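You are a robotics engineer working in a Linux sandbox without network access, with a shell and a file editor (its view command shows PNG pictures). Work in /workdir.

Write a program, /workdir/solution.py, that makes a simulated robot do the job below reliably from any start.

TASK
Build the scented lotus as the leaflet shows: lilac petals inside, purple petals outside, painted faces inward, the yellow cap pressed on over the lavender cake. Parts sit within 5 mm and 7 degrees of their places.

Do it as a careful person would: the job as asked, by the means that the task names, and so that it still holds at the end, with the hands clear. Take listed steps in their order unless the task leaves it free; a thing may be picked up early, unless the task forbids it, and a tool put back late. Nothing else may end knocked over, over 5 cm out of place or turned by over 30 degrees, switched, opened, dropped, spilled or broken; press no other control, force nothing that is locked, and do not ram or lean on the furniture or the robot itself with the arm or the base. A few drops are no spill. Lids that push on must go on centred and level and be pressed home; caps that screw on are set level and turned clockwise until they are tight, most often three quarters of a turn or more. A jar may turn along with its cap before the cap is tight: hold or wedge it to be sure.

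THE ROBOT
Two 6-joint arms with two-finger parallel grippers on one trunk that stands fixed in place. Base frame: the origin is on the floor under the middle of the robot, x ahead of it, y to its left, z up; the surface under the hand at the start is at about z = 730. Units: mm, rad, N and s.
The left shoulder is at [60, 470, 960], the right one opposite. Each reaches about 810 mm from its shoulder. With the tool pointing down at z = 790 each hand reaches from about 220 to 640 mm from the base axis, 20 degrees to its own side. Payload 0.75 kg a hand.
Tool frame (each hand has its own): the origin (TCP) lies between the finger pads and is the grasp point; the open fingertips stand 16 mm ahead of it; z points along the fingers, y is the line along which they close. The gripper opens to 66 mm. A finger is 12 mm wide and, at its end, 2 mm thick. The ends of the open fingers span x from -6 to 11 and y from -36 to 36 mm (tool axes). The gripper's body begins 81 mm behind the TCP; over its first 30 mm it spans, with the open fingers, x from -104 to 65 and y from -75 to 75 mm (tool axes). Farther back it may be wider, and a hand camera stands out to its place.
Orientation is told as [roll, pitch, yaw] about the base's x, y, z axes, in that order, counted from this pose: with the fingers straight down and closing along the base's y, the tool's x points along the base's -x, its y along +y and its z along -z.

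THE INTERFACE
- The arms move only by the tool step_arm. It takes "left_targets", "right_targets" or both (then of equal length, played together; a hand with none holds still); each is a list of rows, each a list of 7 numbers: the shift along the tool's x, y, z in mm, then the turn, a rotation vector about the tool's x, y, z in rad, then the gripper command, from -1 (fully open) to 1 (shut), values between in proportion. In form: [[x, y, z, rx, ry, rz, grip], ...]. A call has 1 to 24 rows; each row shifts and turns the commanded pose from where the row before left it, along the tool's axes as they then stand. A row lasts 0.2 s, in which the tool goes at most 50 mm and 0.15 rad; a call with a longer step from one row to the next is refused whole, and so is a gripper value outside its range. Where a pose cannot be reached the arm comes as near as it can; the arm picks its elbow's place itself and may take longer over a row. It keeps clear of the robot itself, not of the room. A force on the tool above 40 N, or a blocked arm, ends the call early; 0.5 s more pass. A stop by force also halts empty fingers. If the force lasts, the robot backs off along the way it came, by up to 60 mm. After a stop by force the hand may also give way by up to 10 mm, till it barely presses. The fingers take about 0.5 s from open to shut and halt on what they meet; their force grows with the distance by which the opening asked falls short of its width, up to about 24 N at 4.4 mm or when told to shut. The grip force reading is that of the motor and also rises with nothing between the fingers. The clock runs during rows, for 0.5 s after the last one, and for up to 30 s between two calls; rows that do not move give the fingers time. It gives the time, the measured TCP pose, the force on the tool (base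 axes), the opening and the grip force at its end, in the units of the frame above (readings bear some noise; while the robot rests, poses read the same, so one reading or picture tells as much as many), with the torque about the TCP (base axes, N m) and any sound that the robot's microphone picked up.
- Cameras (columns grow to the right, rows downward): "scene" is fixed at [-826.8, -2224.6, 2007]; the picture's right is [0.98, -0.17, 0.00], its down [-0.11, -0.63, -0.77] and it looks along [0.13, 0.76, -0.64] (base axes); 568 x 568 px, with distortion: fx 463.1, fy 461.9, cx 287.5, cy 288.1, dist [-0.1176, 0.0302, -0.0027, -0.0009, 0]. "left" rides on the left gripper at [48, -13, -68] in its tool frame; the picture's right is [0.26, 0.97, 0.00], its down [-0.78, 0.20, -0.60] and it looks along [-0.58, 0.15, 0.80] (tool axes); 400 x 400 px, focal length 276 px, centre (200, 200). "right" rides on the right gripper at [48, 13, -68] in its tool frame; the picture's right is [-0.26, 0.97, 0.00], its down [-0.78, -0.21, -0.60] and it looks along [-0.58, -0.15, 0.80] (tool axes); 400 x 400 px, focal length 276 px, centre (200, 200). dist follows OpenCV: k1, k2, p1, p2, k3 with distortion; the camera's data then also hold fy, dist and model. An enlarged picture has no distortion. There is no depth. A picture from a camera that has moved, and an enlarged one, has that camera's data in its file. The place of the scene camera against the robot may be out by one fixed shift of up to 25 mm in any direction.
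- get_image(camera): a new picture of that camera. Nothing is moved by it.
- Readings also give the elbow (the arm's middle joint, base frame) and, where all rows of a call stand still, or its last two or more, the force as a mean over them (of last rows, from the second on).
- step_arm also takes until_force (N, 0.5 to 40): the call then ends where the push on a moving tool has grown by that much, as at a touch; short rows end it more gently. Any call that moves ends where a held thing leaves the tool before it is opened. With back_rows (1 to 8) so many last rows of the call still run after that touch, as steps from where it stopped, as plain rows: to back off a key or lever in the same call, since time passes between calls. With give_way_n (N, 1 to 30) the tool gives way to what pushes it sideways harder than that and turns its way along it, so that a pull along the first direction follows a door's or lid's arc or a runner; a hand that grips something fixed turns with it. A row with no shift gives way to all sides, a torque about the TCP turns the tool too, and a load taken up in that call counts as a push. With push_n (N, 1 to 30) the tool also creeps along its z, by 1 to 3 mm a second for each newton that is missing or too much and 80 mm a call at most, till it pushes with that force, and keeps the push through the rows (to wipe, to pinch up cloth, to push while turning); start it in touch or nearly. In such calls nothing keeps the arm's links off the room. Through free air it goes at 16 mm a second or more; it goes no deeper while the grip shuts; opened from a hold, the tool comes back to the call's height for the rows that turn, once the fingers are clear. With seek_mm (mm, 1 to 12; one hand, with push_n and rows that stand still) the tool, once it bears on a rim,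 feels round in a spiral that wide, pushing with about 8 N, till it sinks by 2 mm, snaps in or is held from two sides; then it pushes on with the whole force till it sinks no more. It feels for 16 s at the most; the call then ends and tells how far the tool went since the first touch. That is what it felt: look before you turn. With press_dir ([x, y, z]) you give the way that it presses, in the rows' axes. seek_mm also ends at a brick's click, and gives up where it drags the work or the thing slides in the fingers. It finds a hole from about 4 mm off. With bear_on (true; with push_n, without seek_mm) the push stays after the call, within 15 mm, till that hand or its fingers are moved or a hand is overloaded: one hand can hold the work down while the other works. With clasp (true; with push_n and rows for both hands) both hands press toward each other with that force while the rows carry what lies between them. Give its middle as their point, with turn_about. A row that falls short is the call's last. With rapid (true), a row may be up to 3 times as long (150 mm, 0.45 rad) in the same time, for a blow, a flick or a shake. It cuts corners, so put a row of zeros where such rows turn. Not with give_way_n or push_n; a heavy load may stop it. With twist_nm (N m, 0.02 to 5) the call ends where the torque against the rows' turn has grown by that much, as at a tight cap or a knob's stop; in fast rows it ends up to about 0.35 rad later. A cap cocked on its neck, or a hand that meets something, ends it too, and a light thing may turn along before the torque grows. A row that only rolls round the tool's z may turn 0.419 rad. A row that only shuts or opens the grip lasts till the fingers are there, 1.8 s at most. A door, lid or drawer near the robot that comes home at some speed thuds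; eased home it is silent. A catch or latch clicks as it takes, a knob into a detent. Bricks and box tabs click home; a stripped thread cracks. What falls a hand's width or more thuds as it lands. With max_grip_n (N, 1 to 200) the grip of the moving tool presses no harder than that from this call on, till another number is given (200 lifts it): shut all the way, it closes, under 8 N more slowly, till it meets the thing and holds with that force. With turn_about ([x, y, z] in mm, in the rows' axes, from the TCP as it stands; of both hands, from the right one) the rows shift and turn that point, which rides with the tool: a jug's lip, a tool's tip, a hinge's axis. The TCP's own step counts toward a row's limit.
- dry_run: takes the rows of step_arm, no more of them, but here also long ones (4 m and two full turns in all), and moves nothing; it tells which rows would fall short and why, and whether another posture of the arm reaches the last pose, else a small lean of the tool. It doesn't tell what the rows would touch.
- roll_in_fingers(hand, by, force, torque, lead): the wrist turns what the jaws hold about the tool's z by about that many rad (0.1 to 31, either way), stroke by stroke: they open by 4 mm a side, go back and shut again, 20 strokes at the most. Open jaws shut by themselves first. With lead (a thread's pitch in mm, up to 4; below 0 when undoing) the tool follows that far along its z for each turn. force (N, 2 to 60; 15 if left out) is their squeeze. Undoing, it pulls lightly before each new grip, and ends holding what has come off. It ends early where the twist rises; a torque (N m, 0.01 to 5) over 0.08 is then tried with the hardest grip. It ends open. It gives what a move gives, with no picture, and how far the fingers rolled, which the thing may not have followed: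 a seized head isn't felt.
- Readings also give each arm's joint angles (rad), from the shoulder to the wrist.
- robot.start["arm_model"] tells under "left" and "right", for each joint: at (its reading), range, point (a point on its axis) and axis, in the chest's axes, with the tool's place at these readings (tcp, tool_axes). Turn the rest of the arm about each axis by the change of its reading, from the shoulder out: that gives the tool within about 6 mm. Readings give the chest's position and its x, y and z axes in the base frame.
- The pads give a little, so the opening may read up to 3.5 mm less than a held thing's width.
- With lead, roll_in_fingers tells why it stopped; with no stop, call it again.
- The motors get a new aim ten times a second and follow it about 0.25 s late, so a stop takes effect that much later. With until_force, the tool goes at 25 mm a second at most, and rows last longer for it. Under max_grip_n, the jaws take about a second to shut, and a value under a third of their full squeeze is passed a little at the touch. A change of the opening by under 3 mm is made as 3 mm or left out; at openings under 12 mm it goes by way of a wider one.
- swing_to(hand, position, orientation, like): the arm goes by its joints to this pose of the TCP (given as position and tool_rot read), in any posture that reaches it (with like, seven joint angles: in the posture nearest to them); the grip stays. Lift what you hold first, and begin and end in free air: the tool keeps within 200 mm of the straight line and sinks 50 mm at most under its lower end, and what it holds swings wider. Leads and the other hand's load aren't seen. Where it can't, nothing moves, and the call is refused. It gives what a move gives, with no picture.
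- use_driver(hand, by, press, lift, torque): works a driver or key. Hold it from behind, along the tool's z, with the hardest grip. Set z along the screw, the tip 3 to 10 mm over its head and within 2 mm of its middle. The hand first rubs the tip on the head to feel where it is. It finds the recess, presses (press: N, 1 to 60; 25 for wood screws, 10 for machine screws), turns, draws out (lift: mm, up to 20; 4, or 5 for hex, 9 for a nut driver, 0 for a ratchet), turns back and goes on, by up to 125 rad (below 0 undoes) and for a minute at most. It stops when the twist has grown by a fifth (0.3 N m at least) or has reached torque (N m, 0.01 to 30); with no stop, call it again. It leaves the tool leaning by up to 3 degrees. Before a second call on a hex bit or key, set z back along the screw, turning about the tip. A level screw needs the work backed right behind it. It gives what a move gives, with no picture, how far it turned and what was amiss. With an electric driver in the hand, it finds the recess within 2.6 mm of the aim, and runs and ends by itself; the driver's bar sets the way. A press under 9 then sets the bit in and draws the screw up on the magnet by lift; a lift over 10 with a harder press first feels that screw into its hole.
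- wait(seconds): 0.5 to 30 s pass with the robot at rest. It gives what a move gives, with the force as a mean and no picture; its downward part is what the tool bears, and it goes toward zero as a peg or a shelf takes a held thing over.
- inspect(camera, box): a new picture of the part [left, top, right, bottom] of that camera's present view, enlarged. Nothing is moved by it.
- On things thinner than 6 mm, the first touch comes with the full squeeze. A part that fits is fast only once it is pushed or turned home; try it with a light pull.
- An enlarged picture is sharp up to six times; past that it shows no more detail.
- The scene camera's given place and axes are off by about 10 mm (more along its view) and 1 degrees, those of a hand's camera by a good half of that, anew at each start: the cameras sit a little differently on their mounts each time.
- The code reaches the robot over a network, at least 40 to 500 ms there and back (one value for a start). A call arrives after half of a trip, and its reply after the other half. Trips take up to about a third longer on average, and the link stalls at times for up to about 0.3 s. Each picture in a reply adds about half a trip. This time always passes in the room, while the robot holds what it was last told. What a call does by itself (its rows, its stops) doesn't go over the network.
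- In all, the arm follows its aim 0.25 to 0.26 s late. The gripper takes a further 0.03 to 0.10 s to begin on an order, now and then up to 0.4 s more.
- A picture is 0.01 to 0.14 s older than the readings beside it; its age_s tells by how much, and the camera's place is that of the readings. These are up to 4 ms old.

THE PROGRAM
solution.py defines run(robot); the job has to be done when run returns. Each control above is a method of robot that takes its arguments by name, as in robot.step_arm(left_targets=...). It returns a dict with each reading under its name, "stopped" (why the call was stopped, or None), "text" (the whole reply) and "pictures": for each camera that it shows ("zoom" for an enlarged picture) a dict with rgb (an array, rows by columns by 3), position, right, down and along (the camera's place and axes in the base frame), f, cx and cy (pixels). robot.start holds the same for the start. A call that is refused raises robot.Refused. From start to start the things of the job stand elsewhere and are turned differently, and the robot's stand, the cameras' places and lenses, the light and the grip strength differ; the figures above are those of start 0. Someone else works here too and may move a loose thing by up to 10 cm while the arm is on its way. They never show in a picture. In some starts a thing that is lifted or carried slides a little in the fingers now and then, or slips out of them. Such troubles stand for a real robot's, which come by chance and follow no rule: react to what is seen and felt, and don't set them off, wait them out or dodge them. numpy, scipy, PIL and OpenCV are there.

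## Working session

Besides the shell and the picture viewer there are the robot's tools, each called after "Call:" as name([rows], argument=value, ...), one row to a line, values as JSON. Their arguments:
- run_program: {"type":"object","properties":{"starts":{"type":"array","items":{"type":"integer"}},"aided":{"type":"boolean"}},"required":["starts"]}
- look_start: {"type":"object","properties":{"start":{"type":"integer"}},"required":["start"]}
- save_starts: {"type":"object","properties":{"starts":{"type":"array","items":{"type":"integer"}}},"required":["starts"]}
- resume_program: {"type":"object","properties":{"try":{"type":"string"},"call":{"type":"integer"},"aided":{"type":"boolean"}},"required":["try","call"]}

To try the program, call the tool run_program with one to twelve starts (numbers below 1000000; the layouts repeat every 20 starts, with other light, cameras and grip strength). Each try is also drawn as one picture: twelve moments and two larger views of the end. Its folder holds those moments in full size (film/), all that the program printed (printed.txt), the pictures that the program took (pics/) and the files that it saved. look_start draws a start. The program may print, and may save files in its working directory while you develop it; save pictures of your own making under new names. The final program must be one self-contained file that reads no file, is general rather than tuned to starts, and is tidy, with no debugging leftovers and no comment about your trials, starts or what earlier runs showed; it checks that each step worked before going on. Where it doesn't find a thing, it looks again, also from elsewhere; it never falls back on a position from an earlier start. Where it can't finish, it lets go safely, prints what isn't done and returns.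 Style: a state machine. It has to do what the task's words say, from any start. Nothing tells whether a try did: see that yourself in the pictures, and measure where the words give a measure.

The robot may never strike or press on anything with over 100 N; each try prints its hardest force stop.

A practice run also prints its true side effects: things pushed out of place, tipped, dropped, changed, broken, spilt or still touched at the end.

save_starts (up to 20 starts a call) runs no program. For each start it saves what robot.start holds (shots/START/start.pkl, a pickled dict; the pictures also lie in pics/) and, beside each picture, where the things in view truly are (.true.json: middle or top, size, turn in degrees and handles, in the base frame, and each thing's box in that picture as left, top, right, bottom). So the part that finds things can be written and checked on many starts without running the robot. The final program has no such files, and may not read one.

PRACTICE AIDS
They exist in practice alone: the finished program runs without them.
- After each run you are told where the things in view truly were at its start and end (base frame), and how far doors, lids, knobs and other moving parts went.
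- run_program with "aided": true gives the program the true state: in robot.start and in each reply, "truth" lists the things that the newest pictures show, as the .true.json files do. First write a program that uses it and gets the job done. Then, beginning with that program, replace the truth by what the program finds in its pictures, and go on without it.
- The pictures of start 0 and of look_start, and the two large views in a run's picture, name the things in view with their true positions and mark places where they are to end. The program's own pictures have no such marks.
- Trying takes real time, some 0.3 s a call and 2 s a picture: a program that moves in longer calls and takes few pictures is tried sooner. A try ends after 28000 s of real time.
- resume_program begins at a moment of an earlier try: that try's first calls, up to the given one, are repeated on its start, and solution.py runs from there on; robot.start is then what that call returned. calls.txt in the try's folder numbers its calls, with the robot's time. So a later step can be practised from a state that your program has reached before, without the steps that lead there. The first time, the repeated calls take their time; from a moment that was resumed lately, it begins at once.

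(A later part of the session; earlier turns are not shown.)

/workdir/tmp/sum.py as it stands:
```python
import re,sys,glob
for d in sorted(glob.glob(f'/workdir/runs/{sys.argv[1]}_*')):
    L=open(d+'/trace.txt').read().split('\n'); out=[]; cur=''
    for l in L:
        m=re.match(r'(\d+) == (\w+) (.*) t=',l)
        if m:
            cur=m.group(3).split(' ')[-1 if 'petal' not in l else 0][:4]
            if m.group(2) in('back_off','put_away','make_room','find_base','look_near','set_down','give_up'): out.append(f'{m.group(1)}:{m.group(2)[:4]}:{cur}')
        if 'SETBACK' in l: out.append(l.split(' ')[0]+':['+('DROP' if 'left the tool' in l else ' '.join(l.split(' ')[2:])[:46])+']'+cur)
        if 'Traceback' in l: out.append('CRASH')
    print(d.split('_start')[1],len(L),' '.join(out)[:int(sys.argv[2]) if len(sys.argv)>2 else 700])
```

Call:
run_program(starts=[202,203,204,205,206,207,208,209,210,211,212,213])

```text
start 202: the program ran to its end; ended at 1827 s after 742 calls; force stops 0; side effects: none; picture: runs/043_start202/film.png
truly, at the start (base frame, mm): scent cup middle [506.0, 282.0, 752.0], turned 91.0 degrees; lavender cake middle [584.0, 333.0, 754.0], turned -136.0 degrees; lilac petal middle [358.0, 305.0, 810.0], turned -90.0 degrees; lilac petal middle [418.0, 342.0, 810.0], turned -90.0 degrees; lilac petal middle [478.0, 379.0, 810.0], turned -90.0 degrees; lilac petal middle [537.0, 416.0, 810.0], turned -90.0 degrees; lilac petal middle [598.0, 453.0, 810.0], turned -90.0 degrees; purple petal middle [351.0, -145.0, 825.0], turned -90.0 degrees; purple petal middle [411.0, -182.0, 825.0], turned -90.0 degrees; purple petal middle [471.0, -219.0, 825.0], turned -90.0 degrees; purple petal middle [531.0, -256.0, 825.0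], turned -90.0 degrees; purple petal middle [591.0, -293.0, 825.0], turned -90.0 degrees; flower heart cap middle [472.0, -75.0, 754.0], turned 153.0 degrees; grey craft board middle [480.0, 80.0, 744.0], turned -90.0 degrees; lotus base middle [515.0, 80.0, 764.0], turned -90.0 degrees
truly, at the end (base frame, mm): scent cup middle [514.0, 75.0, 776.0], turned -71.0 degrees; lilac petal middle [470.0, 107.0, 833.0], turned 55.0 degrees; lilac petal middle [471.0, 42.0, 833.0], turned 127.0 degrees; lilac petal middle [532.0, 23.0, 833.0], turned -161.0 degrees; lilac petal middle [570.0, 76.0, 833.0], turned -89.0 degrees; lilac petal middle [531.0, 127.0, 833.0], turned -17.0 degrees; purple petal middle [401.0, 74.0, 835.0], turned 91.0 degrees; purple petal middle [478.0, 183.0, 835.0], turned 19.0 degrees; purple petal middle [606.0, 143.0, 835.0], turned -53.0 degrees; purple petal middle [607.0, 9.0, 835.0], turned -125.0 degrees; purple petal middle [481.0, -34.0, 835.0], turned 163.0 degrees; flower heart cap middle [514.0, 75.0, 798.0], turned -132.0 degrees
Setback: the base is not in view None
The lotus is built.
last: 740 == stop purple petal t=1817 built 13

start 203: the program ran to its end; ended at 1368 s after 682 calls; force stops 0; side effects: none; picture: runs/043_start203/film.png
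truly, at the start (base frame, mm): scent cup middle [288.0, 85.0, 752.0], turned 139.0 degrees; lavender cake middle [363.0, 182.0, 754.0], turned 166.0 degrees; lilac petal middle [308.0, 255.0, 810.0], turned -90.0 degrees; lilac petal middle [368.0, 292.0, 810.0], turned -90.0 degrees; lilac petal middle [428.0, 329.0, 810.0], turned -90.0 degrees; lilac petal middle [488.0, 366.0, 810.0], turned -90.0 degrees; lilac petal middle [548.0, 403.0, 810.0], turned -90.0 degrees; purple petal middle [301.0, -195.0, 825.0], turned -90.0 degrees; purple petal middle [361.0, -232.0, 825.0], turned -90.0 degrees; purple petal middle [421.0, -269.0, 825.0], turned -90.0 degrees; purple petal middle [481.0, -306.0, 825.0], turned -90.0 degrees; purple petal middle [541.0, -343.0, 825.0], turned -90.0 degrees; flower heart cap middle [575.0, -206.0, 754.0], turned -27.0 degrees; lotus base middle [465.0, 30.0, 764.0], turned -90.0 degrees; grey craft board middle [430.0, 30.0, 744.0], turned -90.0 degrees
truly, at the end (base frame, mm): scent cup middle [463.0, 26.0, 776.0], turned 159.0 degrees; lilac petal middle [419.0, 58.0, 833.0], turned 54.0 degrees; lilac petal middle [418.0, -6.0, 833.0], turned 126.0 degrees; lilac petal middle [479.0, -27.0, 833.0], turned -162.0 degrees; lilac petal middle [518.0, 26.0, 833.0], turned -90.0 degrees; lilac petal middle [480.0, 78.0, 833.0], turned -18.0 degrees; purple petal middle [349.0, 25.0, 835.0], turned 90.0 degrees; purple petal middle [427.0, 134.0, 835.0], turned 18.0 degrees; purple petal middle [555.0, 93.0, 835.0], turned -54.0 degrees; purple petal middle [555.0, -41.0, 835.0], turned -126.0 degrees; purple petal middle [428.0, -83.0, 835.0], turned 162.0 degrees; flower heart cap middle [463.0, 26.0, 798.0], turned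 -18.0 degrees
Setback: the lavender cake is not where it was None
The lotus is built.
last: 680 == stop purple petal t=1359 built 13

start 204: the program ran to its end; ended at 1396 s after 655 calls; force stops 0; side effects: none; picture: runs/043_start204/film.png
truly, at the start (base frame, mm): scent cup middle [394.0, 392.0, 752.0], turned -175.0 degrees; lavender cake middle [509.0, 197.0, 754.0], turned 170.0 degrees; lilac petal middle [308.0, 255.0, 810.0], turned -90.0 degrees; lilac petal middle [368.0, 292.0, 810.0], turned -90.0 degrees; lilac petal middle [428.0, 329.0, 810.0], turned -90.0 degrees; lilac petal middle [488.0, 366.0, 810.0], turned -90.0 degrees; lilac petal middle [548.0, 403.0, 810.0], turned -90.0 degrees; purple petal middle [301.0, -195.0, 825.0], turned -90.0 degrees; purple petal middle [361.0, -232.0, 825.0], turned -90.0 degrees; purple petal middle [421.0, -269.0, 825.0], turned -90.0 degrees; purple petal middle [481.0, -306.0, 825.0], turned -90.0 degrees; purple petal middle [541.0, -343.0, 825.0], turned -90.0 degrees; flower heart cap middle [460.0, -181.0, 754.0], turned -175.0 degrees; lotus base middle [465.0, 30.0, 764.0], turned -90.0 degrees; grey craft board middle [430.0, 30.0, 744.0], turned -90.0 degrees; scented lotus leaflet middle [761.0, 49.0, 863.0], turned -78.0 degrees
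truly, at the end (base frame, mm): scent cup middle [463.0, 24.0, 776.0], turned -75.0 degrees; lilac petal middle [418.0, 56.0, 833.0], turned 54.0 degrees; lilac petal middle [418.0, -8.0, 833.0], turned 126.0 degrees; lilac petal middle [480.0, -28.0, 833.0], turned -162.0 degrees; lilac petal middle [517.0, 24.0, 833.0], turned -90.0 degrees; lilac petal middle [479.0, 76.0, 833.0], turned -18.0 degrees; purple petal middle [349.0, 24.0, 835.0], turned 90.0 degrees; purple petal middle [427.0, 132.0, 835.0], turned 18.0 degrees; purple petal middle [554.0, 91.0, 835.0], turned -54.0 degrees; purple petal middle [555.0, -42.0, 835.0], turned -126.0 degrees; purple petal middle [428.0, -84.0, 835.0], turned 162.0 degrees; flower heart cap middle [463.0, 24.0, 798.0], turned 5.0 degrees
The lotus is built.
last: 653 == stop purple petal t=1388 built 13

start 205: the program ran to its end; ended at 1378 s after 704 calls; force stops 0; side effects: none; picture: runs/043_start205/film.png
truly, at the start (base frame, mm): scent cup middle [596.0, 365.0, 752.0], turned 36.0 degrees; lavender cake middle [446.0, 266.0, 754.0], turned 36.0 degrees; lilac petal middle [308.0, 305.0, 810.0], turned -90.0 degrees; lilac petal middle [368.0, 342.0, 810.0], turned -90.0 degrees; lilac petal middle [428.0, 379.0, 810.0], turned -90.0 degrees; lilac petal middle [487.0, 416.0, 810.0], turned -90.0 degrees; lilac petal middle [548.0, 453.0, 810.0], turned -90.0 degrees; purple petal middle [301.0, -145.0, 825.0], turned -90.0 degrees; purple petal middle [361.0, -182.0, 825.0], turned -90.0 degrees; purple petal middle [421.0, -219.0, 825.0], turned -90.0 degrees; purple petal middle [481.0, -256.0, 825.0], turned -90.0 degrees; purple petal middle [541.0, -293.0, 825.0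], turned -90.0 degrees; flower heart cap middle [382.0, -109.0, 754.0], turned 110.0 degrees; lotus base middle [465.0, 80.0, 764.0], turned -90.0 degrees; grey craft board middle [430.0, 80.0, 744.0], turned -90.0 degrees
truly, at the end (base frame, mm): scent cup middle [464.0, 74.0, 776.0], turned 15.0 degrees; lilac petal middle [419.0, 106.0, 833.0], turned 54.0 degrees; lilac petal middle [419.0, 41.0, 833.0], turned 126.0 degrees; lilac petal middle [480.0, 21.0, 833.0], turned -162.0 degrees; lilac petal middle [518.0, 73.0, 833.0], turned -90.0 degrees; lilac petal middle [480.0, 126.0, 833.0], turned -18.0 degrees; purple petal middle [350.0, 74.0, 835.0], turned 90.0 degrees; purple petal middle [428.0, 182.0, 835.0], turned 18.0 degrees; purple petal middle [556.0, 140.0, 835.0], turned -54.0 degrees; purple petal middle [556.0, 7.0, 835.0], turned -126.0 degrees; purple petal middle [429.0, -35.0, 835.0], turned 162.0 degrees; flower heart cap middle [464.0, 74.0, 798.0], turned -101.0 degrees
The lotus is built.
last: 702 == stop purple petal t=1368 built 13

start 206: the program ran to its end; ended at 1282 s after 657 calls; force stops 0; side effects: none; picture: runs/043_start206/film.png
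truly, at the start (base frame, mm): scent cup middle [518.0, 260.0, 752.0], turned -35.0 degrees; lavender cake middle [654.0, 215.0, 754.0], turned -48.0 degrees; lilac petal middle [408.0, 255.0, 810.0], turned -90.0 degrees; lilac petal middle [468.0, 292.0, 810.0], turned -90.0 degrees; lilac petal middle [528.0, 329.0, 810.0], turned -90.0 degrees; lilac petal middle [588.0, 366.0, 810.0], turned -90.0 degrees; lilac petal middle [648.0, 403.0, 810.0], turned -90.0 degrees; purple petal middle [401.0, -195.0, 825.0], turned -90.0 degrees; purple petal middle [461.0, -232.0, 825.0], turned -90.0 degrees; purple petal middle [521.0, -269.0, 825.0], turned -90.0 degrees; purple petal middle [581.0, -306.0, 825.0], turned -90.0 degrees; purple petal middle [641.0, -343.0, 825.0], turned -90.0 degrees; flower heart cap middle [562.0, 186.0, 754.0], turned -30.0 degrees; grey craft board middle [530.0, 30.0, 744.0], turned -90.0 degrees; lotus base middle [565.0, 30.0, 764.0], turned -90.0 degrees
truly, at the end (base frame, mm): scent cup middle [569.0, 25.0, 776.0], turned 143.0 degrees; lilac petal middle [523.0, 57.0, 833.0], turned 54.0 degrees; lilac petal middle [524.0, -7.0, 833.0], turned 126.0 degrees; lilac petal middle [585.0, -27.0, 833.0], turned -162.0 degrees; lilac petal middle [623.0, 25.0, 833.0], turned -90.0 degrees; lilac petal middle [584.0, 78.0, 833.0], turned -18.0 degrees; purple petal middle [454.0, 24.0, 835.0], turned 90.0 degrees; purple petal middle [532.0, 133.0, 835.0], turned 18.0 degrees; purple petal middle [660.0, 93.0, 835.0], turned -54.0 degrees; purple petal middle [661.0, -41.0, 835.0], turned -126.0 degrees; purple petal middle [534.0, -83.0, 835.0], turned 162.0 degrees; flower heart cap middle [569.0, 25.0, 798.0], turned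 21.0 degrees
The lotus is built.
last: 655 == stop purple petal t=1274 built 13

start 207: the program ran to its end; ended at 1498 s after 747 calls; force stops 0; side effects: none; picture: runs/043_start207/film.png
truly, at the start (base frame, mm): scent cup middle [329.0, 434.0, 752.0], turned 54.0 degrees; lavender cake middle [593.0, 223.0, 754.0], turned 37.0 degrees; lilac petal middle [308.0, 305.0, 810.0], turned -90.0 degrees; lilac petal middle [368.0, 342.0, 810.0], turned -90.0 degrees; lilac petal middle [428.0, 379.0, 810.0], turned -90.0 degrees; lilac petal middle [488.0, 416.0, 810.0], turned -90.0 degrees; lilac petal middle [548.0, 453.0, 810.0], turned -90.0 degrees; purple petal middle [301.0, -145.0, 825.0], turned -90.0 degrees; purple petal middle [361.0, -182.0, 825.0], turned -90.0 degrees; purple petal middle [421.0, -219.0, 825.0], turned -90.0 degrees; purple petal middle [481.0, -256.0, 825.0], turned -90.0 degrees; purple petal middle [541.0, -293.0, 825.0], turned -90.0 degrees; flower heart cap middle [550.0, -208.0, 754.0], turned -3.0 degrees; lotus base middle [465.0, 80.0, 764.0], turned -90.0 degrees; grey craft board middle [430.0, 80.0, 744.0], turned -90.0 degrees; scented lotus leaflet middle [745.0, 56.0, 863.0], turned -89.0 degrees
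truly, at the end (base frame, mm): scent cup middle [465.0, 75.0, 776.0], turned -45.0 degrees; lilac petal middle [421.0, 106.0, 833.0], turned 54.0 degrees; lilac petal middle [421.0, 42.0, 833.0], turned 126.0 degrees; lilac petal middle [483.0, 23.0, 833.0], turned -162.0 degrees; lilac petal middle [520.0, 74.0, 833.0], turned -90.0 degrees; lilac petal middle [482.0, 127.0, 833.0], turned -18.0 degrees; purple petal middle [351.0, 74.0, 835.0], turned 90.0 degrees; purple petal middle [429.0, 182.0, 835.0], turned 18.0 degrees; purple petal middle [557.0, 141.0, 835.0], turned -54.0 degrees; purple petal middle [557.0, 8.0, 835.0], turned -126.0 degrees; purple petal middle [430.0, -34.0, 835.0], turned 162.0 degrees; flower heart cap middle [465.0, 75.0, 798.0], turned 119.0 degrees
Setback: the left arm was stopped: stopped in row 3 (left hand): the held thing left the tool; the commanded pose is no None
The lotus is built.
last: 745 == stop purple petal t=1488 built 13

start 208: the program ran to its end; ended at 1405 s after 675 calls; force stops 0; side effects: none; picture: runs/043_start208/film.png
truly, at the start (base frame, mm): scent cup middle [361.0, 367.0, 752.0], turned -36.0 degrees; lavender cake middle [593.0, 341.0, 754.0], turned -20.0 degrees; lilac petal middle [308.0, 255.0, 810.0], turned -90.0 degrees; lilac petal middle [368.0, 292.0, 810.0], turned -90.0 degrees; lilac petal middle [428.0, 329.0, 810.0], turned -90.0 degrees; lilac petal middle [488.0, 366.0, 810.0], turned -90.0 degrees; lilac petal middle [548.0, 403.0, 810.0], turned -90.0 degrees; purple petal middle [301.0, -195.0, 825.0], turned -90.0 degrees; purple petal middle [361.0, -232.0, 825.0], turned -90.0 degrees; purple petal middle [421.0, -269.0, 825.0], turned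 -90.0 degrees; purple petal middle [481.0, -306.0, 825.0], turned -90.0 degrees; purple petal middle [541.0, -343.0, 825.0], turned -90.0 degrees; flower heart cap middle [295.0, 4.0, 754.0], turned -91.0 degrees; lotus base middle [465.0, 30.0, 764.0], turned -90.0 degrees; grey craft board middle [430.0, 30.0, 744.0], turned -90.0 degrees; scented lotus leaflet middle [758.0, 83.0, 863.0], turned -88.0 degrees
truly, at the end (base frame, mm): scent cup middle [462.0, 24.0, 776.0], turned 25.0 degrees; lilac petal middle [417.0, 57.0, 833.0], turned 54.0 degrees; lilac petal middle [417.0, -7.0, 833.0], turned 126.0 degrees; lilac petal middle [479.0, -27.0, 833.0], turned -162.0 degrees; lilac petal middle [517.0, 25.0, 833.0], turned -90.0 degrees; lilac petal middle [478.0, 77.0, 833.0], turned -18.0 degrees; purple petal middle [348.0, 23.0, 835.0], turned 90.0 degrees; purple petal middle [426.0, 132.0, 835.0], turned 18.0 degrees; purple petal middle [553.0, 92.0, 835.0], turned -54.0 degrees; purple petal middle [555.0, -41.0, 835.0], turned -126.0 degrees; purple petal middle [428.0, -84.0, 835.0], turned 162.0 degrees; flower heart cap middle [462.0, 24.0, 798.0], turned -71.0 degrees
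The lotus is built.
last: 673 == stop purple petal t=1397 built 13

start 209: the program ran to its end; ended at 1476 s after 730 calls; force stops 0; side effects: none; picture: runs/043_start209/film.png
truly, at the start (base frame, mm): scent cup middle [399.0, 386.0, 752.0], turned 84.0 degrees; lavender cake middle [495.0, 474.0, 745.0], turned -6.0 degrees; lilac petal middle [358.0, 255.0, 810.0], turned -90.0 degrees; lilac petal middle [418.0, 292.0, 810.0], turned -90.0 degrees; lilac petal middle [478.0, 329.0, 810.0], turned -90.0 degrees; lilac petal middle [538.0, 366.0, 810.0], turned -90.0 degrees; lilac petal middle [598.0, 403.0, 810.0], turned -90.0 degrees; purple petal middle [351.0, -195.0, 825.0], turned -90.0 degrees; purple petal middle [411.0, -232.0, 825.0], turned -90.0 degrees; purple petal middle [471.0, -269.0, 825.0], turned -90.0 degrees; purple petal middle [531.0, -306.0, 825.0], turned -90.0 degrees; purple petal middle [591.0, -343.0, 825.0], turned -90.0 degrees; flower heart cap middle [450.0, -136.0, 754.0], turned 36.0 degrees; lotus base middle [515.0, 30.0, 764.0], turned -90.0 degrees; grey craft board middle [480.0, 30.0, 744.0], turned -90.0 degrees
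truly, at the end (base frame, mm): scent cup middle [517.0, 25.0, 776.0], turned 117.0 degrees; lilac petal middle [472.0, 56.0, 833.0], turned 54.0 degrees; lilac petal middle [472.0, -8.0, 833.0], turned 126.0 degrees; lilac petal middle [533.0, -28.0, 833.0], turned -162.0 degrees; lilac petal middle [571.0, 24.0, 833.0], turned -90.0 degrees; lilac petal middle [533.0, 77.0, 833.0], turned -18.0 degrees; purple petal middle [403.0, 24.0, 835.0], turned 90.0 degrees; purple petal middle [481.0, 132.0, 835.0], turned 18.0 degrees; purple petal middle [608.0, 92.0, 835.0], turned -54.0 degrees; purple petal middle [609.0, -42.0, 835.0], turned -126.0 degrees; purple petal middle [482.0, -84.0, 835.0], turned 162.0 degrees; flower heart cap middle [517.0, 25.0, 798.0], turned -157.0 degrees
Setback: the yellow cap is not where it was None
The lotus is built.
last: 728 == stop purple petal t=1468 built 13

start 210: the program ran to its end; ended at 1482 s after 686 calls; force stops 0; side effects: none; picture: runs/043_start210/film.png
truly, at the start (base frame, mm): scent cup middle [351.0, 226.0, 752.0], turned -20.0 degrees; lavender cake middle [317.0, 29.0, 754.0], turned -36.0 degrees; lilac petal middle [368.0, 292.0, 810.0], turned -90.0 degrees; lilac petal middle [428.0, 329.0, 810.0], turned -90.0 degrees; lilac petal middle [488.0, 366.0, 810.0], turned -90.0 degrees; lilac petal middle [548.0, 403.0, 810.0], turned -90.0 degrees; purple petal middle [301.0, -195.0, 825.0], turned -90.0 degrees; purple petal middle [361.0, -232.0, 825.0], turned -90.0 degrees; purple petal middle [421.0, -269.0, 825.0], turned -90.0 degrees; purple petal middle [481.0, -306.0, 825.0], turned -90.0 degrees; purple petal middle [541.0, -343.0, 825.0], turned -90.0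 degrees; flower heart cap middle [563.0, -154.0, 754.0], turned -44.0 degrees; lotus base middle [465.0, 30.0, 764.0], turned -90.0 degrees; grey craft board middle [430.0, 30.0, 744.0], turned -90.0 degrees; scented lotus leaflet middle [763.0, 53.0, 863.0], turned -80.0 degrees
truly, at the end (base frame, mm): scent cup middle [465.0, 23.0, 776.0], turned -133.0 degrees; lilac petal middle [421.0, 55.0, 833.0], turned 54.0 degrees; lilac petal middle [421.0, -9.0, 833.0], turned 126.0 degrees; lilac petal middle [481.0, -29.0, 833.0], turned -162.0 degrees; lilac petal middle [520.0, 23.0, 833.0], turned -90.0 degrees; lilac petal middle [483.0, 75.0, 833.0], turned -18.0 degrees; purple petal middle [351.0, 24.0, 835.0], turned 90.0 degrees; purple petal middle [430.0, 131.0, 835.0], turned 18.0 degrees; purple petal middle [557.0, 90.0, 835.0], turned -54.0 degrees; purple petal middle [557.0, -44.0, 835.0], turned -126.0 degrees; purple petal middle [430.0, -85.0, 835.0], turned 162.0 degrees; flower heart cap middle [465.0, 23.0, 798.0], turned -33.0 degrees
Setback: the lavender cake is not where it was None
The lotus is built.
last: 684 == stop purple petal t=1473 built 13

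start 211: the program ran to its end; ended at 1434 s after 725 calls; force stops 0; side effects: none; picture: runs/043_start211/film.png
truly, at the start (base frame, mm): scent cup middle [347.0, 142.0, 752.0], turned -92.0 degrees; lavender cake middle [419.0, 289.0, 754.0], turned -6.0 degrees; lilac petal middle [358.0, 305.0, 810.0], turned -90.0 degrees; lilac petal middle [418.0, 342.0, 810.0], turned -90.0 degrees; lilac petal middle [478.0, 379.0, 810.0], turned -90.0 degrees; lilac petal middle [538.0, 416.0, 810.0], turned -90.0 degrees; lilac petal middle [598.0, 453.0, 810.0], turned -90.0 degrees; purple petal middle [351.0, -145.0, 825.0], turned -90.0 degrees; purple petal middle [411.0, -182.0, 825.0], turned -90.0 degrees; purple petal middle [471.0, -219.0, 825.0], turned -90.0 degrees; purple petal middle [531.0, -256.0, 825.0], turned -90.0 degrees; purple petal middle [591.0, -293.0, 825.0], turned -90.0 degrees; flower heart cap middle [582.0, -189.0, 754.0], turned 171.0 degrees; grey craft board middle [480.0, 80.0, 744.0], turned -90.0 degrees; lotus base middle [515.0, 80.0, 764.0], turned -90.0 degrees
truly, at the end (base frame, mm): scent cup middle [514.0, 74.0, 776.0], turned 137.0 degrees; lilac petal middle [470.0, 106.0, 833.0], turned 55.0 degrees; lilac petal middle [470.0, 41.0, 833.0], turned 127.0 degrees; lilac petal middle [532.0, 22.0, 833.0], turned -161.0 degrees; lilac petal middle [569.0, 75.0, 833.0], turned -89.0 degrees; lilac petal middle [530.0, 126.0, 833.0], turned -17.0 degrees; purple petal middle [401.0, 73.0, 835.0], turned 91.0 degrees; purple petal middle [478.0, 182.0, 835.0], turned 19.0 degrees; purple petal middle [605.0, 142.0, 835.0], turned -53.0 degrees; purple petal middle [607.0, 8.0, 835.0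], turned -125.0 degrees; purple petal middle [481.0, -35.0, 835.0], turned 163.0 degrees; flower heart cap middle [514.0, 74.0, 798.0], turned -57.0 degrees
The lotus is built.
last: 723 == stop purple petal t=1426 built 13

start 212: the program ran to its end; ended at 1441 s after 659 calls; force stops 0; side effects: none; picture: runs/043_start212/film.png
truly, at the start (base frame, mm): scent cup middle [485.0, 452.0, 749.0], turned 17.0 degrees; lavender cake middle [498.0, 228.0, 754.0], turned -152.0 degrees; lilac petal middle [308.0, 255.0, 810.0], turned -90.0 degrees; lilac petal middle [368.0, 292.0, 810.0], turned -90.0 degrees; lilac petal middle [428.0, 329.0, 810.0], turned -90.0 degrees; lilac petal middle [488.0, 366.0, 810.0], turned -90.0 degrees; lilac petal middle [548.0, 403.0, 810.0], turned -90.0 degrees; purple petal middle [301.0, -195.0, 825.0], turned -90.0 degrees; purple petal middle [361.0, -232.0, 825.0], turned -90.0 degrees; purple petal middle [421.0, -269.0, 825.0], turned -90.0 degrees; purple petal middle [481.0, -306.0, 825.0], turned -90.0 degrees; purple petal middle [541.0, -343.0, 825.0], turned -90.0 degrees; flower heart cap middle [449.0, -197.0, 754.0], turned 68.0 degrees; lotus base middle [465.0, 30.0, 764.0], turned -90.0 degrees; grey craft board middle [430.0, 30.0, 744.0], turned -90.0 degrees; scented lotus leaflet middle [765.0, 43.0, 863.0], turned -85.0 degrees
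truly, at the end (base frame, mm): scent cup middle [466.0, 26.0, 776.0], turned -71.0 degrees; lilac petal middle [420.0, 57.0, 833.0], turned 54.0 degrees; lilac petal middle [421.0, -7.0, 833.0], turned 126.0 degrees; lilac petal middle [482.0, -27.0, 833.0], turned -162.0 degrees; lilac petal middle [520.0, 26.0, 833.0], turned -90.0 degrees; lilac petal middle [482.0, 77.0, 833.0], turned -18.0 degrees; purple petal middle [351.0, 25.0, 835.0], turned 90.0 degrees; purple petal middle [430.0, 133.0, 835.0], turned 18.0 degrees; purple petal middle [557.0, 92.0, 835.0], turned -54.0 degrees; purple petal middle [557.0, -41.0, 835.0], turned -126.0 degrees; purple petal middle [430.0, -83.0, 835.0], turned 162.0 degrees; flower heart cap middle [466.0, 26.0, 798.0], turned -68.0 degrees
The lotus is built.
last: 657 == stop purple petal t=1432 built 13

start 213: the program ran to its end; ended at 1312 s after 650 calls; force stops 0; side effects: none; picture: runs/043_start213/film.png
truly, at the start (base frame, mm): scent cup middle [522.0, 252.0, 752.0], turned 53.0 degrees; lavender cake middle [304.0, -32.0, 754.0], turned -174.0 degrees; lilac petal middle [308.0, 255.0, 810.0], turned -90.0 degrees; lilac petal middle [368.0, 292.0, 810.0], turned -90.0 degrees; lilac petal middle [428.0, 329.0, 810.0], turned -90.0 degrees; lilac petal middle [488.0, 366.0, 810.0], turned -90.0 degrees; lilac petal middle [548.0, 403.0, 810.0], turned -90.0 degrees; purple petal middle [301.0, -195.0, 825.0], turned -90.0 degrees; purple petal middle [361.0, -232.0, 825.0], turned -90.0 degrees; purple petal middle [421.0, -269.0, 825.0], turned -90.0 degrees; purple petal middle [481.0, -306.0, 825.0], turned -90.0 degrees; purple petal middle [541.0, -343.0, 825.0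], turned -90.0 degrees; flower heart cap middle [403.0, -139.0, 754.0], turned 105.0 degrees; lotus base middle [465.0, 30.0, 764.0], turned -90.0 degrees; grey craft board middle [430.0, 30.0, 744.0], turned -90.0 degrees; scented lotus leaflet middle [761.0, 22.0, 863.0], turned -85.0 degrees
truly, at the end (base frame, mm): scent cup middle [464.0, 23.0, 776.0], turned 74.0 degrees; lilac petal middle [419.0, 55.0, 833.0], turned 54.0 degrees; lilac petal middle [420.0, -10.0, 833.0], turned 126.0 degrees; lilac petal middle [480.0, -29.0, 833.0], turned -162.0 degrees; lilac petal middle [519.0, 23.0, 833.0], turned -90.0 degrees; lilac petal middle [480.0, 75.0, 833.0], turned -18.0 degrees; purple petal middle [350.0, 22.0, 835.0], turned 90.0 degrees; purple petal middle [428.0, 131.0, 835.0], turned 18.0 degrees; purple petal middle [555.0, 90.0, 835.0], turned -54.0 degrees; purple petal middle [556.0, -43.0, 835.0], turned -126.0 degrees; purple petal middle [429.0, -86.0, 835.0], turned 162.0 degrees; flower heart cap middle [464.0, 23.0, 798.0], turned -44.0 degrees
The lotus is built.
last: 648 == stop purple petal t=1305 built 13
```

```bash
cd /workdir && cp solution.py tmp/solution_043.py && cp -r src tmp/src_043 && python3 tmp/sum.py 043 200; cat src/a_geo.py src/b_vis.py
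```

```text
202 654 4:[the base is not in view] 84:back:cup 194:back:lila 201:back:lila 209:back:lila 265:back:lila 272:back:lila 281:back:lila
203 578 100:[the lavender cake is not where it was]cake 103:look:cake 490:back:purp
204 562 
205 601 147:back:cap 155:back:cap 344:back:lila 545:back:purp
206 558 219:back:lila
207 605 115:[DROP]cake
208 615 271:back:lila 422:back:purp 589:back:purp
209 602 102:set_:cake 152:[the yellow cap is not where it was]cap 154:look:cap 458:back:purp 466:back:purp
210 579 97:[the lavender cake is not where it was]cake 100:look:cake
211 613 148:set_:cap 207:back:lila 265:back:lila 421:back:lila
212 577 621:back:purp
213 556 
from collections import Counter
from dataclasses import dataclass, replace
from itertools import product, takewhile

import cv2
import numpy as np
from scipy.spatial.transform import Rotation

# ---------------------------------------------------------------- geometry

X, Y, Z = np.eye(3)
rad = np.radians


def unit(v):
    return v / (np.linalg.norm(v, axis=-1, keepdims=True) + 1e-12)


def wrap(angle, period=2 * np.pi):
    return (angle + period / 2) % period - period / 2


def heading(v):
    return np.arctan2(v[1], v[0])


def direction(azimuth, elevation=0.0):
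    flat = np.cos(elevation)
    return np.array([flat * np.cos(azimuth), flat * np.sin(azimuth), np.sin(elevation)])


def rotation(vector):
    return cv2.Rodrigues(np.asarray(vector, float))[0]


def rotation_vector(R):
    return Rotation.from_matrix(R).as_rotvec()


def frame(R=np.eye(3), p=(0, 0, 0)):
    T = np.eye(4)
    T[:3, :3], T[:3, 3] = R, p
    return T


def shift(x, y, z):
    return frame(p=(x, y, z))


def turn(axis, angle):
    return frame(rotation(axis * angle))


def inverse(T):
    return frame(T[:3, :3].T, -T[:3, :3].T @ T[:3, 3])


def apply(T, points):
    return points @ T[:3, :3].T + T[:3, 3]


def gap(A, B):
    """Shift and turn (outer axes) that take pose A to pose B."""
    return np.r_[B[:3, 3] - A[:3, 3], rotation_vector(B[:3, :3] @ A[:3, :3].T)]


def nudge(T, step):
    return frame(rotation(step[3:]) @ T[:3, :3], T[:3, 3] + step[:3])


def lifted(T, height):
    return shift(0, 0, height) @ T


def about(pivot, vector):
    """A turn by this rotation vector about a point."""
    R = rotation(vector)
    return frame(R, pivot - R @ pivot)


def swing(a, b):
    """The shortest rotation vector that takes direction a to direction b."""
    normal = np.cross(a, b)
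    return unit(normal) * np.arctan2(np.linalg.norm(normal), a @ b)


def skew(v):
    return np.array([[0, -v[2], v[1]], [v[2], 0, -v[0]], [-v[1], v[0], 0]])


def nearest_rotation(columns):
    u, _, v = np.linalg.svd(np.array(columns, float).T)
    return u @ v


# -------------------------------------------------------------- kinematics

HANDS = ("left", "right")
SIDE = {"left": -1, "right": 1}
SHOULDER = {"left": np.array([60, 470, 960.0]), "right": np.array([60, -470, 960.0])}
UPPER_ARM, UPPER_BEND, FOREARM, HAND_LENGTH = 305.85, 0.196, 300.0, 199.7
JOINT_MIN = np.array([-2.95, -1.7, 0.36, -2.4, 0.22, -2.98])
JOINT_MAX = np.array([2.95, 1.195, 2.9, 2.4, 2.12, 2.98])
STIFFNESS = np.array([140, 260, 260, 100, 200, 50]) * 1000.0
DOWN = turn(Y, np.pi)
MOUNT = {
    "left": frame(nearest_rotation([[.26, .97, 0], [-.78, .2, -.6], [-.58, .15, .8]]), [48, -13, -68]),
    "right": frame(nearest_rotation([[-.26, .97, 0], [-.78, -.21, -.6], [-.58, -.15, .8]]), [48, 13, -68]),
}


def chain(hand, q):
    """Tool pose, joint axes and a point on each axis."""
    s = SIDE[hand]
    waist = rotation(Z * s * q[0])
    fore = waist @ rotation(Y * (q[1] + q[2]))
    rolled = fore @ rotation(Z * s * q[3])
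    pitched = rolled @ rotation(Y * q[4])
    elbow = SHOULDER[hand] + UPPER_ARM * direction(s * q[0], np.pi / 2 - q[1] - UPPER_BEND)
    wrist = elbow + FOREARM * fore[:, 2]
    tool = frame(pitched @ rotation(Z * s * q[5]), wrist + HAND_LENGTH * pitched[:, 2])
    axes = np.array([s * Z, waist[:, 1], waist[:, 1], s * fore[:, 2], rolled[:, 1], s * pitched[:, 2]])
    return tool, axes, np.array([SHOULDER[hand], SHOULDER[hand], elbow, wrist, wrist, wrist])


def forward(hand, q):
    return chain(hand, q)[0]


def jacobian(hand, q, point):
    _, axes, origins = chain(hand, q)
    return np.vstack([np.cross(axes, point - origins).T, axes.T])


def backward(hand, T):
    """Joint angles for a tool pose, elbow up and wrist pitched down; None if it is too far."""
    s = SIDE[hand]
    wrist = T[:3, 3] - HAND_LENGTH * T[:3, 2] - SHOULDER[hand]
    c = (wrist @ wrist - UPPER_ARM ** 2 - FOREARM ** 2) / (2 * UPPER_ARM * FOREARM)
    if abs(c) > 1:
        return None
    bend, azimuth = np.arccos(c), heading(wrist)
    lean = np.arctan2(np.hypot(*wrist[:2]), wrist[2]) - np.arctan2(FOREARM * np.sin(bend), UPPER_ARM + FOREARM * c)
    M = (rotation(Z * azimuth) @ rotation(Y * (lean + bend))).T @ T[:3, :3]
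    return np.array([s * azimuth, lean - UPPER_BEND, bend + UPPER_BEND, s * heading(M[:, 2]),
                     np.arccos(np.clip(M[2, 2], -1, 1)), s * np.arctan2(M[2, 1], -M[2, 0])])


def hand_moment(hand, q):
    """Per joint: the lever of the hand's weight, in hand lengths."""
    tool, axes, _ = chain(hand, q)
    return axes @ np.cross(tool[:3, 2], -Z)


# ------------------------------------------------------------------ vision

class View:
    """A picture with the estimated pose of its camera and a mask of the hand's own fingers."""

    def __init__(self, picture, pose, tone=None):
        self.rgb = picture["rgb"].astype(np.float32)
        self.pose, self.tone = pose, tone
        self.f = picture["f"]
        self.centre = np.array([picture["cx"], picture["cy"]]) - 0.5
        r, g, b = np.moveaxis(self.rgb, 2, 0)
        channels = np.dstack([0.3 * r + 0.5 * g + 0.2 * b, 0.7 * (g - 0.5 * (r + b)), 0.4 * (r - b)])
        self.channels = cv2.GaussianBlur(channels, (0, 0), 0.8)
        self.free = np.ones(r.shape, np.uint8)

    @property
    def eye(self):
        return self.pose[:3, 3]

    def project(self, points):
        local = (points - self.eye) @ self.pose[:3, :3]
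        return local[..., :2] / np.maximum(local[..., 2:], 1.0) * self.f + self.centre

    def rays(self, pixels):
        flat = (pixels - self.centre) / self.f
        return unit(np.concatenate([flat, np.ones_like(flat[..., :1])], -1) @ self.pose[:3, :3].T)

    def hit_level(self, pixels, height):
        rays = self.rays(pixels)
        return self.eye + rays * (height - self.eye[2]) / np.minimum(rays[..., 2:], -1e-3)

    def cover(self, corners, margin=3):
        """Marks the convex body with these corners as hiding what lies behind it."""
        hull = cv2.convexHull(np.clip(self.project(corners), -2e4, 2e4).astype(np.int32))
        cv2.fillConvexPoly(self.free, hull, 0)
        cv2.polylines(self.free, [hull], True, 0, 2 * margin)

    def shows(self, points):
        return sample(self.free.astype(np.float32), self.project(points), cv2.BORDER_CONSTANT) > 0.99


def sample(image, pixels, border=cv2.BORDER_REPLICATE):
    flat = np.clip(pixels, -1e4, 1e4).astype(np.float32).reshape(-1, 2)
    count = len(flat)
    grid = np.resize(flat, (count // 1024 + 1, 1024, 2))
    values = cv2.remap(image, grid, None, cv2.INTER_LINEAR, borderMode=border)
    return values.reshape(-1, *image.shape[2:])[:count].reshape(pixels.shape[:-1] + image.shape[2:])


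# A model's edges are rows of: point, tangent, the direction of the brighter side (or zeros),
# the normals of the two faces that meet there, and the kind of edge.
RIDGE, CREASE, SUNKEN = 0, 1, 2
NONE = np.zeros(3)


def segment(a, b, count, normals=(NONE, NONE), kind=RIDGE, bright=NONE, trim=0.8):
    length = np.linalg.norm(b - a)
    along = (b - a) / length
    points = a + np.outer(trim + (np.arange(count) + 0.5) / count * (length - 2 * trim), along)
    return np.hstack([points, np.tile(np.r_[along, bright, normals[0], normals[1], kind], (count, 1))])


def circle(radius, height, first, second, kind=RIDGE, bright=(0, 0), count=48):
    """An edge round the z axis; its normals are given as (outward, upward)."""
    out = np.array([direction(a) for a in (np.arange(count) + 0.5) * 2 * np.pi / count])
    parts = [r * out + z * Z for r, z in ((radius, height), bright, first, second)]
    return np.hstack([parts[0], np.cross(Z, out), *parts[1:], np.full((count, 1), kind)])


def moved(T, edges):
    vectors = (edges[:, :15].reshape(-1, 5, 3) @ T[:3, :3].T).reshape(-1, 15)
    vectors[:, :3] += T[:3, 3]
    return np.hstack([vectors, edges[:, 15:]])


def facing(edges, eye):
    sight = unit(eye - edges[:, :3])
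    first, second = (edges[:, 9:12] * sight).sum(1), (edges[:, 12:15] * sight).sum(1)
    return edges[np.where(edges[:, 15] == CREASE, np.minimum(first, second), np.maximum(first, second)) > 0.06]


def behind_box(points, eye, pose, low, high, skip=0.3):
    """Which points the box hides from the eye."""
    back = inverse(pose)
    start = apply(back, points)
    way = apply(back, eye) - start
    length = np.linalg.norm(way, axis=1)
    way = way / length[:, None] + 1e-9
    a, b = (low - start) / way, (high - start) / way
    enter, leave = np.minimum(a, b).max(1), np.maximum(a, b).min(1)
    return (enter < leave) & (leave > skip) & (enter < length)


def behind_cylinder(points, eye, radius, low, high):
    """Which points a cylinder round the z axis hides from the eye."""
    way = eye - points
    limits = np.clip((np.array([low, high]) - points[:, 2:]) / (way[:, 2:] + 1e-9), 0, 1)
    nearest = np.clip(-(points * way)[:, :2].sum(1) / ((way[:, :2] ** 2).sum(1) + 1e-9), limits.min(1), limits.max(1))
    return (np.linalg.norm((points + nearest[:, None] * way)[:, :2], axis=1) < radius) & (np.ptp(limits, axis=1) > 0)


def image_normals(view, edges):
    """Pixels of the edge points, their tangents and normals, and which way along the normal is brighter."""
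    pixels = view.project(edges[:, :3])
    tangents = (view.project(edges[:, :3] + 0.3 * edges[:, 3:6]) - pixels) / 0.3
    normals = unit(tangents)[:, ::-1] * [-1, 1]
    side = ((view.project(edges[:, :3] + 0.3 * edges[:, 6:9]) - pixels) * normals).sum(1)
    return pixels, tangents, normals, np.sign(side.round(6))


def search_edges(view, edges, reach):
    """For each edge point the five strongest steps in the picture along its normal: offsets and strengths."""
    pixels, tangents, normals, side = image_normals(view, edges)
    stride = unit(tangents) * np.clip(0.5 * np.linalg.norm(tangents, axis=1, keepdims=True), 0.7, 3)
    across = np.arange(-reach - 2, reach + 3)[None, :, None] * normals[:, None]
    profile = sum(sample(view.channels, (pixels + k * stride)[:, None] + across) for k in (-1.5, -0.5, 0.5, 1.5)) / 4
    slope = (profile[:, 2:] - profile[:, :-2]) / 2
    strength = np.linalg.norm(slope, axis=2) * np.where(side[:, None] * slope[..., 0] < 0, 0.4, 1)
    before, here, after = strength[:, :-2], strength[:, 1:-1], strength[:, 2:]
    peak = (here > before) & (here >= after)
    offsets = np.arange(-reach, reach + 1) + peak * 0.5 * (before - after) / np.minimum(before - 2 * here + after, -1e-6)
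    best = np.argsort(-here * peak, 1)[:, :5]
    return normals, np.take_along_axis(offsets, best, 1), np.take_along_axis(here * peak, best, 1)


class Fit:
    """The pose at which a model's edges lie on those of the pictures, coarse to fine.

    'info' is the inverse covariance that the pictures give, 'match' the share of edge points found."""

    def __init__(self, views, model, guess, spread, scales, hidden=None, contrast=2.0):
        self.pose, self.info, self.match, self.count = guess, np.zeros((6, 6)), 0.0, 0
        prior = np.linalg.inv(spread) if np.ndim(spread) == 2 else np.diag(np.asarray(spread, float) ** -2)
        for scale in scales:
            groups = [self._gather(view, model, scale, hidden) for view in views]
            groups = [g for g in groups if g]
            if not groups:
                self.match = 0.0
                return
            step, pull = np.zeros(6), prior @ gap(self.pose, guess)
            for _ in range(5):
                self.info, push, found = np.zeros((6, 6)), pull.copy(), []
                for rows, offsets, strengths, sigma in groups:
                    trust = strengths ** 2 / (strengths ** 2 + contrast ** 2)
                    votes = trust * np.exp(-0.5 * ((offsets - (rows @ step)[:, None]) / sigma) ** 2)
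                    total = votes.sum(1)
                    weight = total / (total + 0.15) * np.sqrt(trust.max(1))
                    self.info += rows.T @ (rows * weight[:, None]) / (4 * sigma ** 2)
                    push += rows.T @ (weight * (votes * offsets).sum(1) / (total + 1e-12)) / (4 * sigma ** 2)
                    found.append(weight)
                step = np.linalg.solve(self.info + prior, push)
            self.pose = nudge(self.pose, step)
            self.match, self.count = np.concatenate(found).mean(), sum(map(len, found))

    def _gather(self, view, model, scale, hidden):
        edges = moved(self.pose, model.edges(apply(inverse(self.pose), view.eye)))
        usable = view.shows(edges[:, :3]) & (np.linalg.norm(np.cross(edges[:, 3:6], unit(edges[:, :3] - view.eye)), axis=1) > 0.15)
        if hidden:
            usable &= ~hidden(edges[:, :3], view.eye)
        edges = edges[usable]
        if len(edges) < 8:
            return None
        local = apply(inverse(view.pose), edges[:, :3])
        sigma = max(scale * view.f / np.median(local[:, 2]), 0.7)
        normals, offsets, strengths = search_edges(view, edges, int(2.5 * sigma + 2))
        slide = np.c_[normals, -(normals * local[:, :2]).sum(1) / local[:, 2]] * view.f / local[:, 2:] @ view.pose[:3, :3].T
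        return np.c_[slide, np.cross(edges[:, :3] - self.pose[:3, 3], slide)], offsets, strengths, sigma
```

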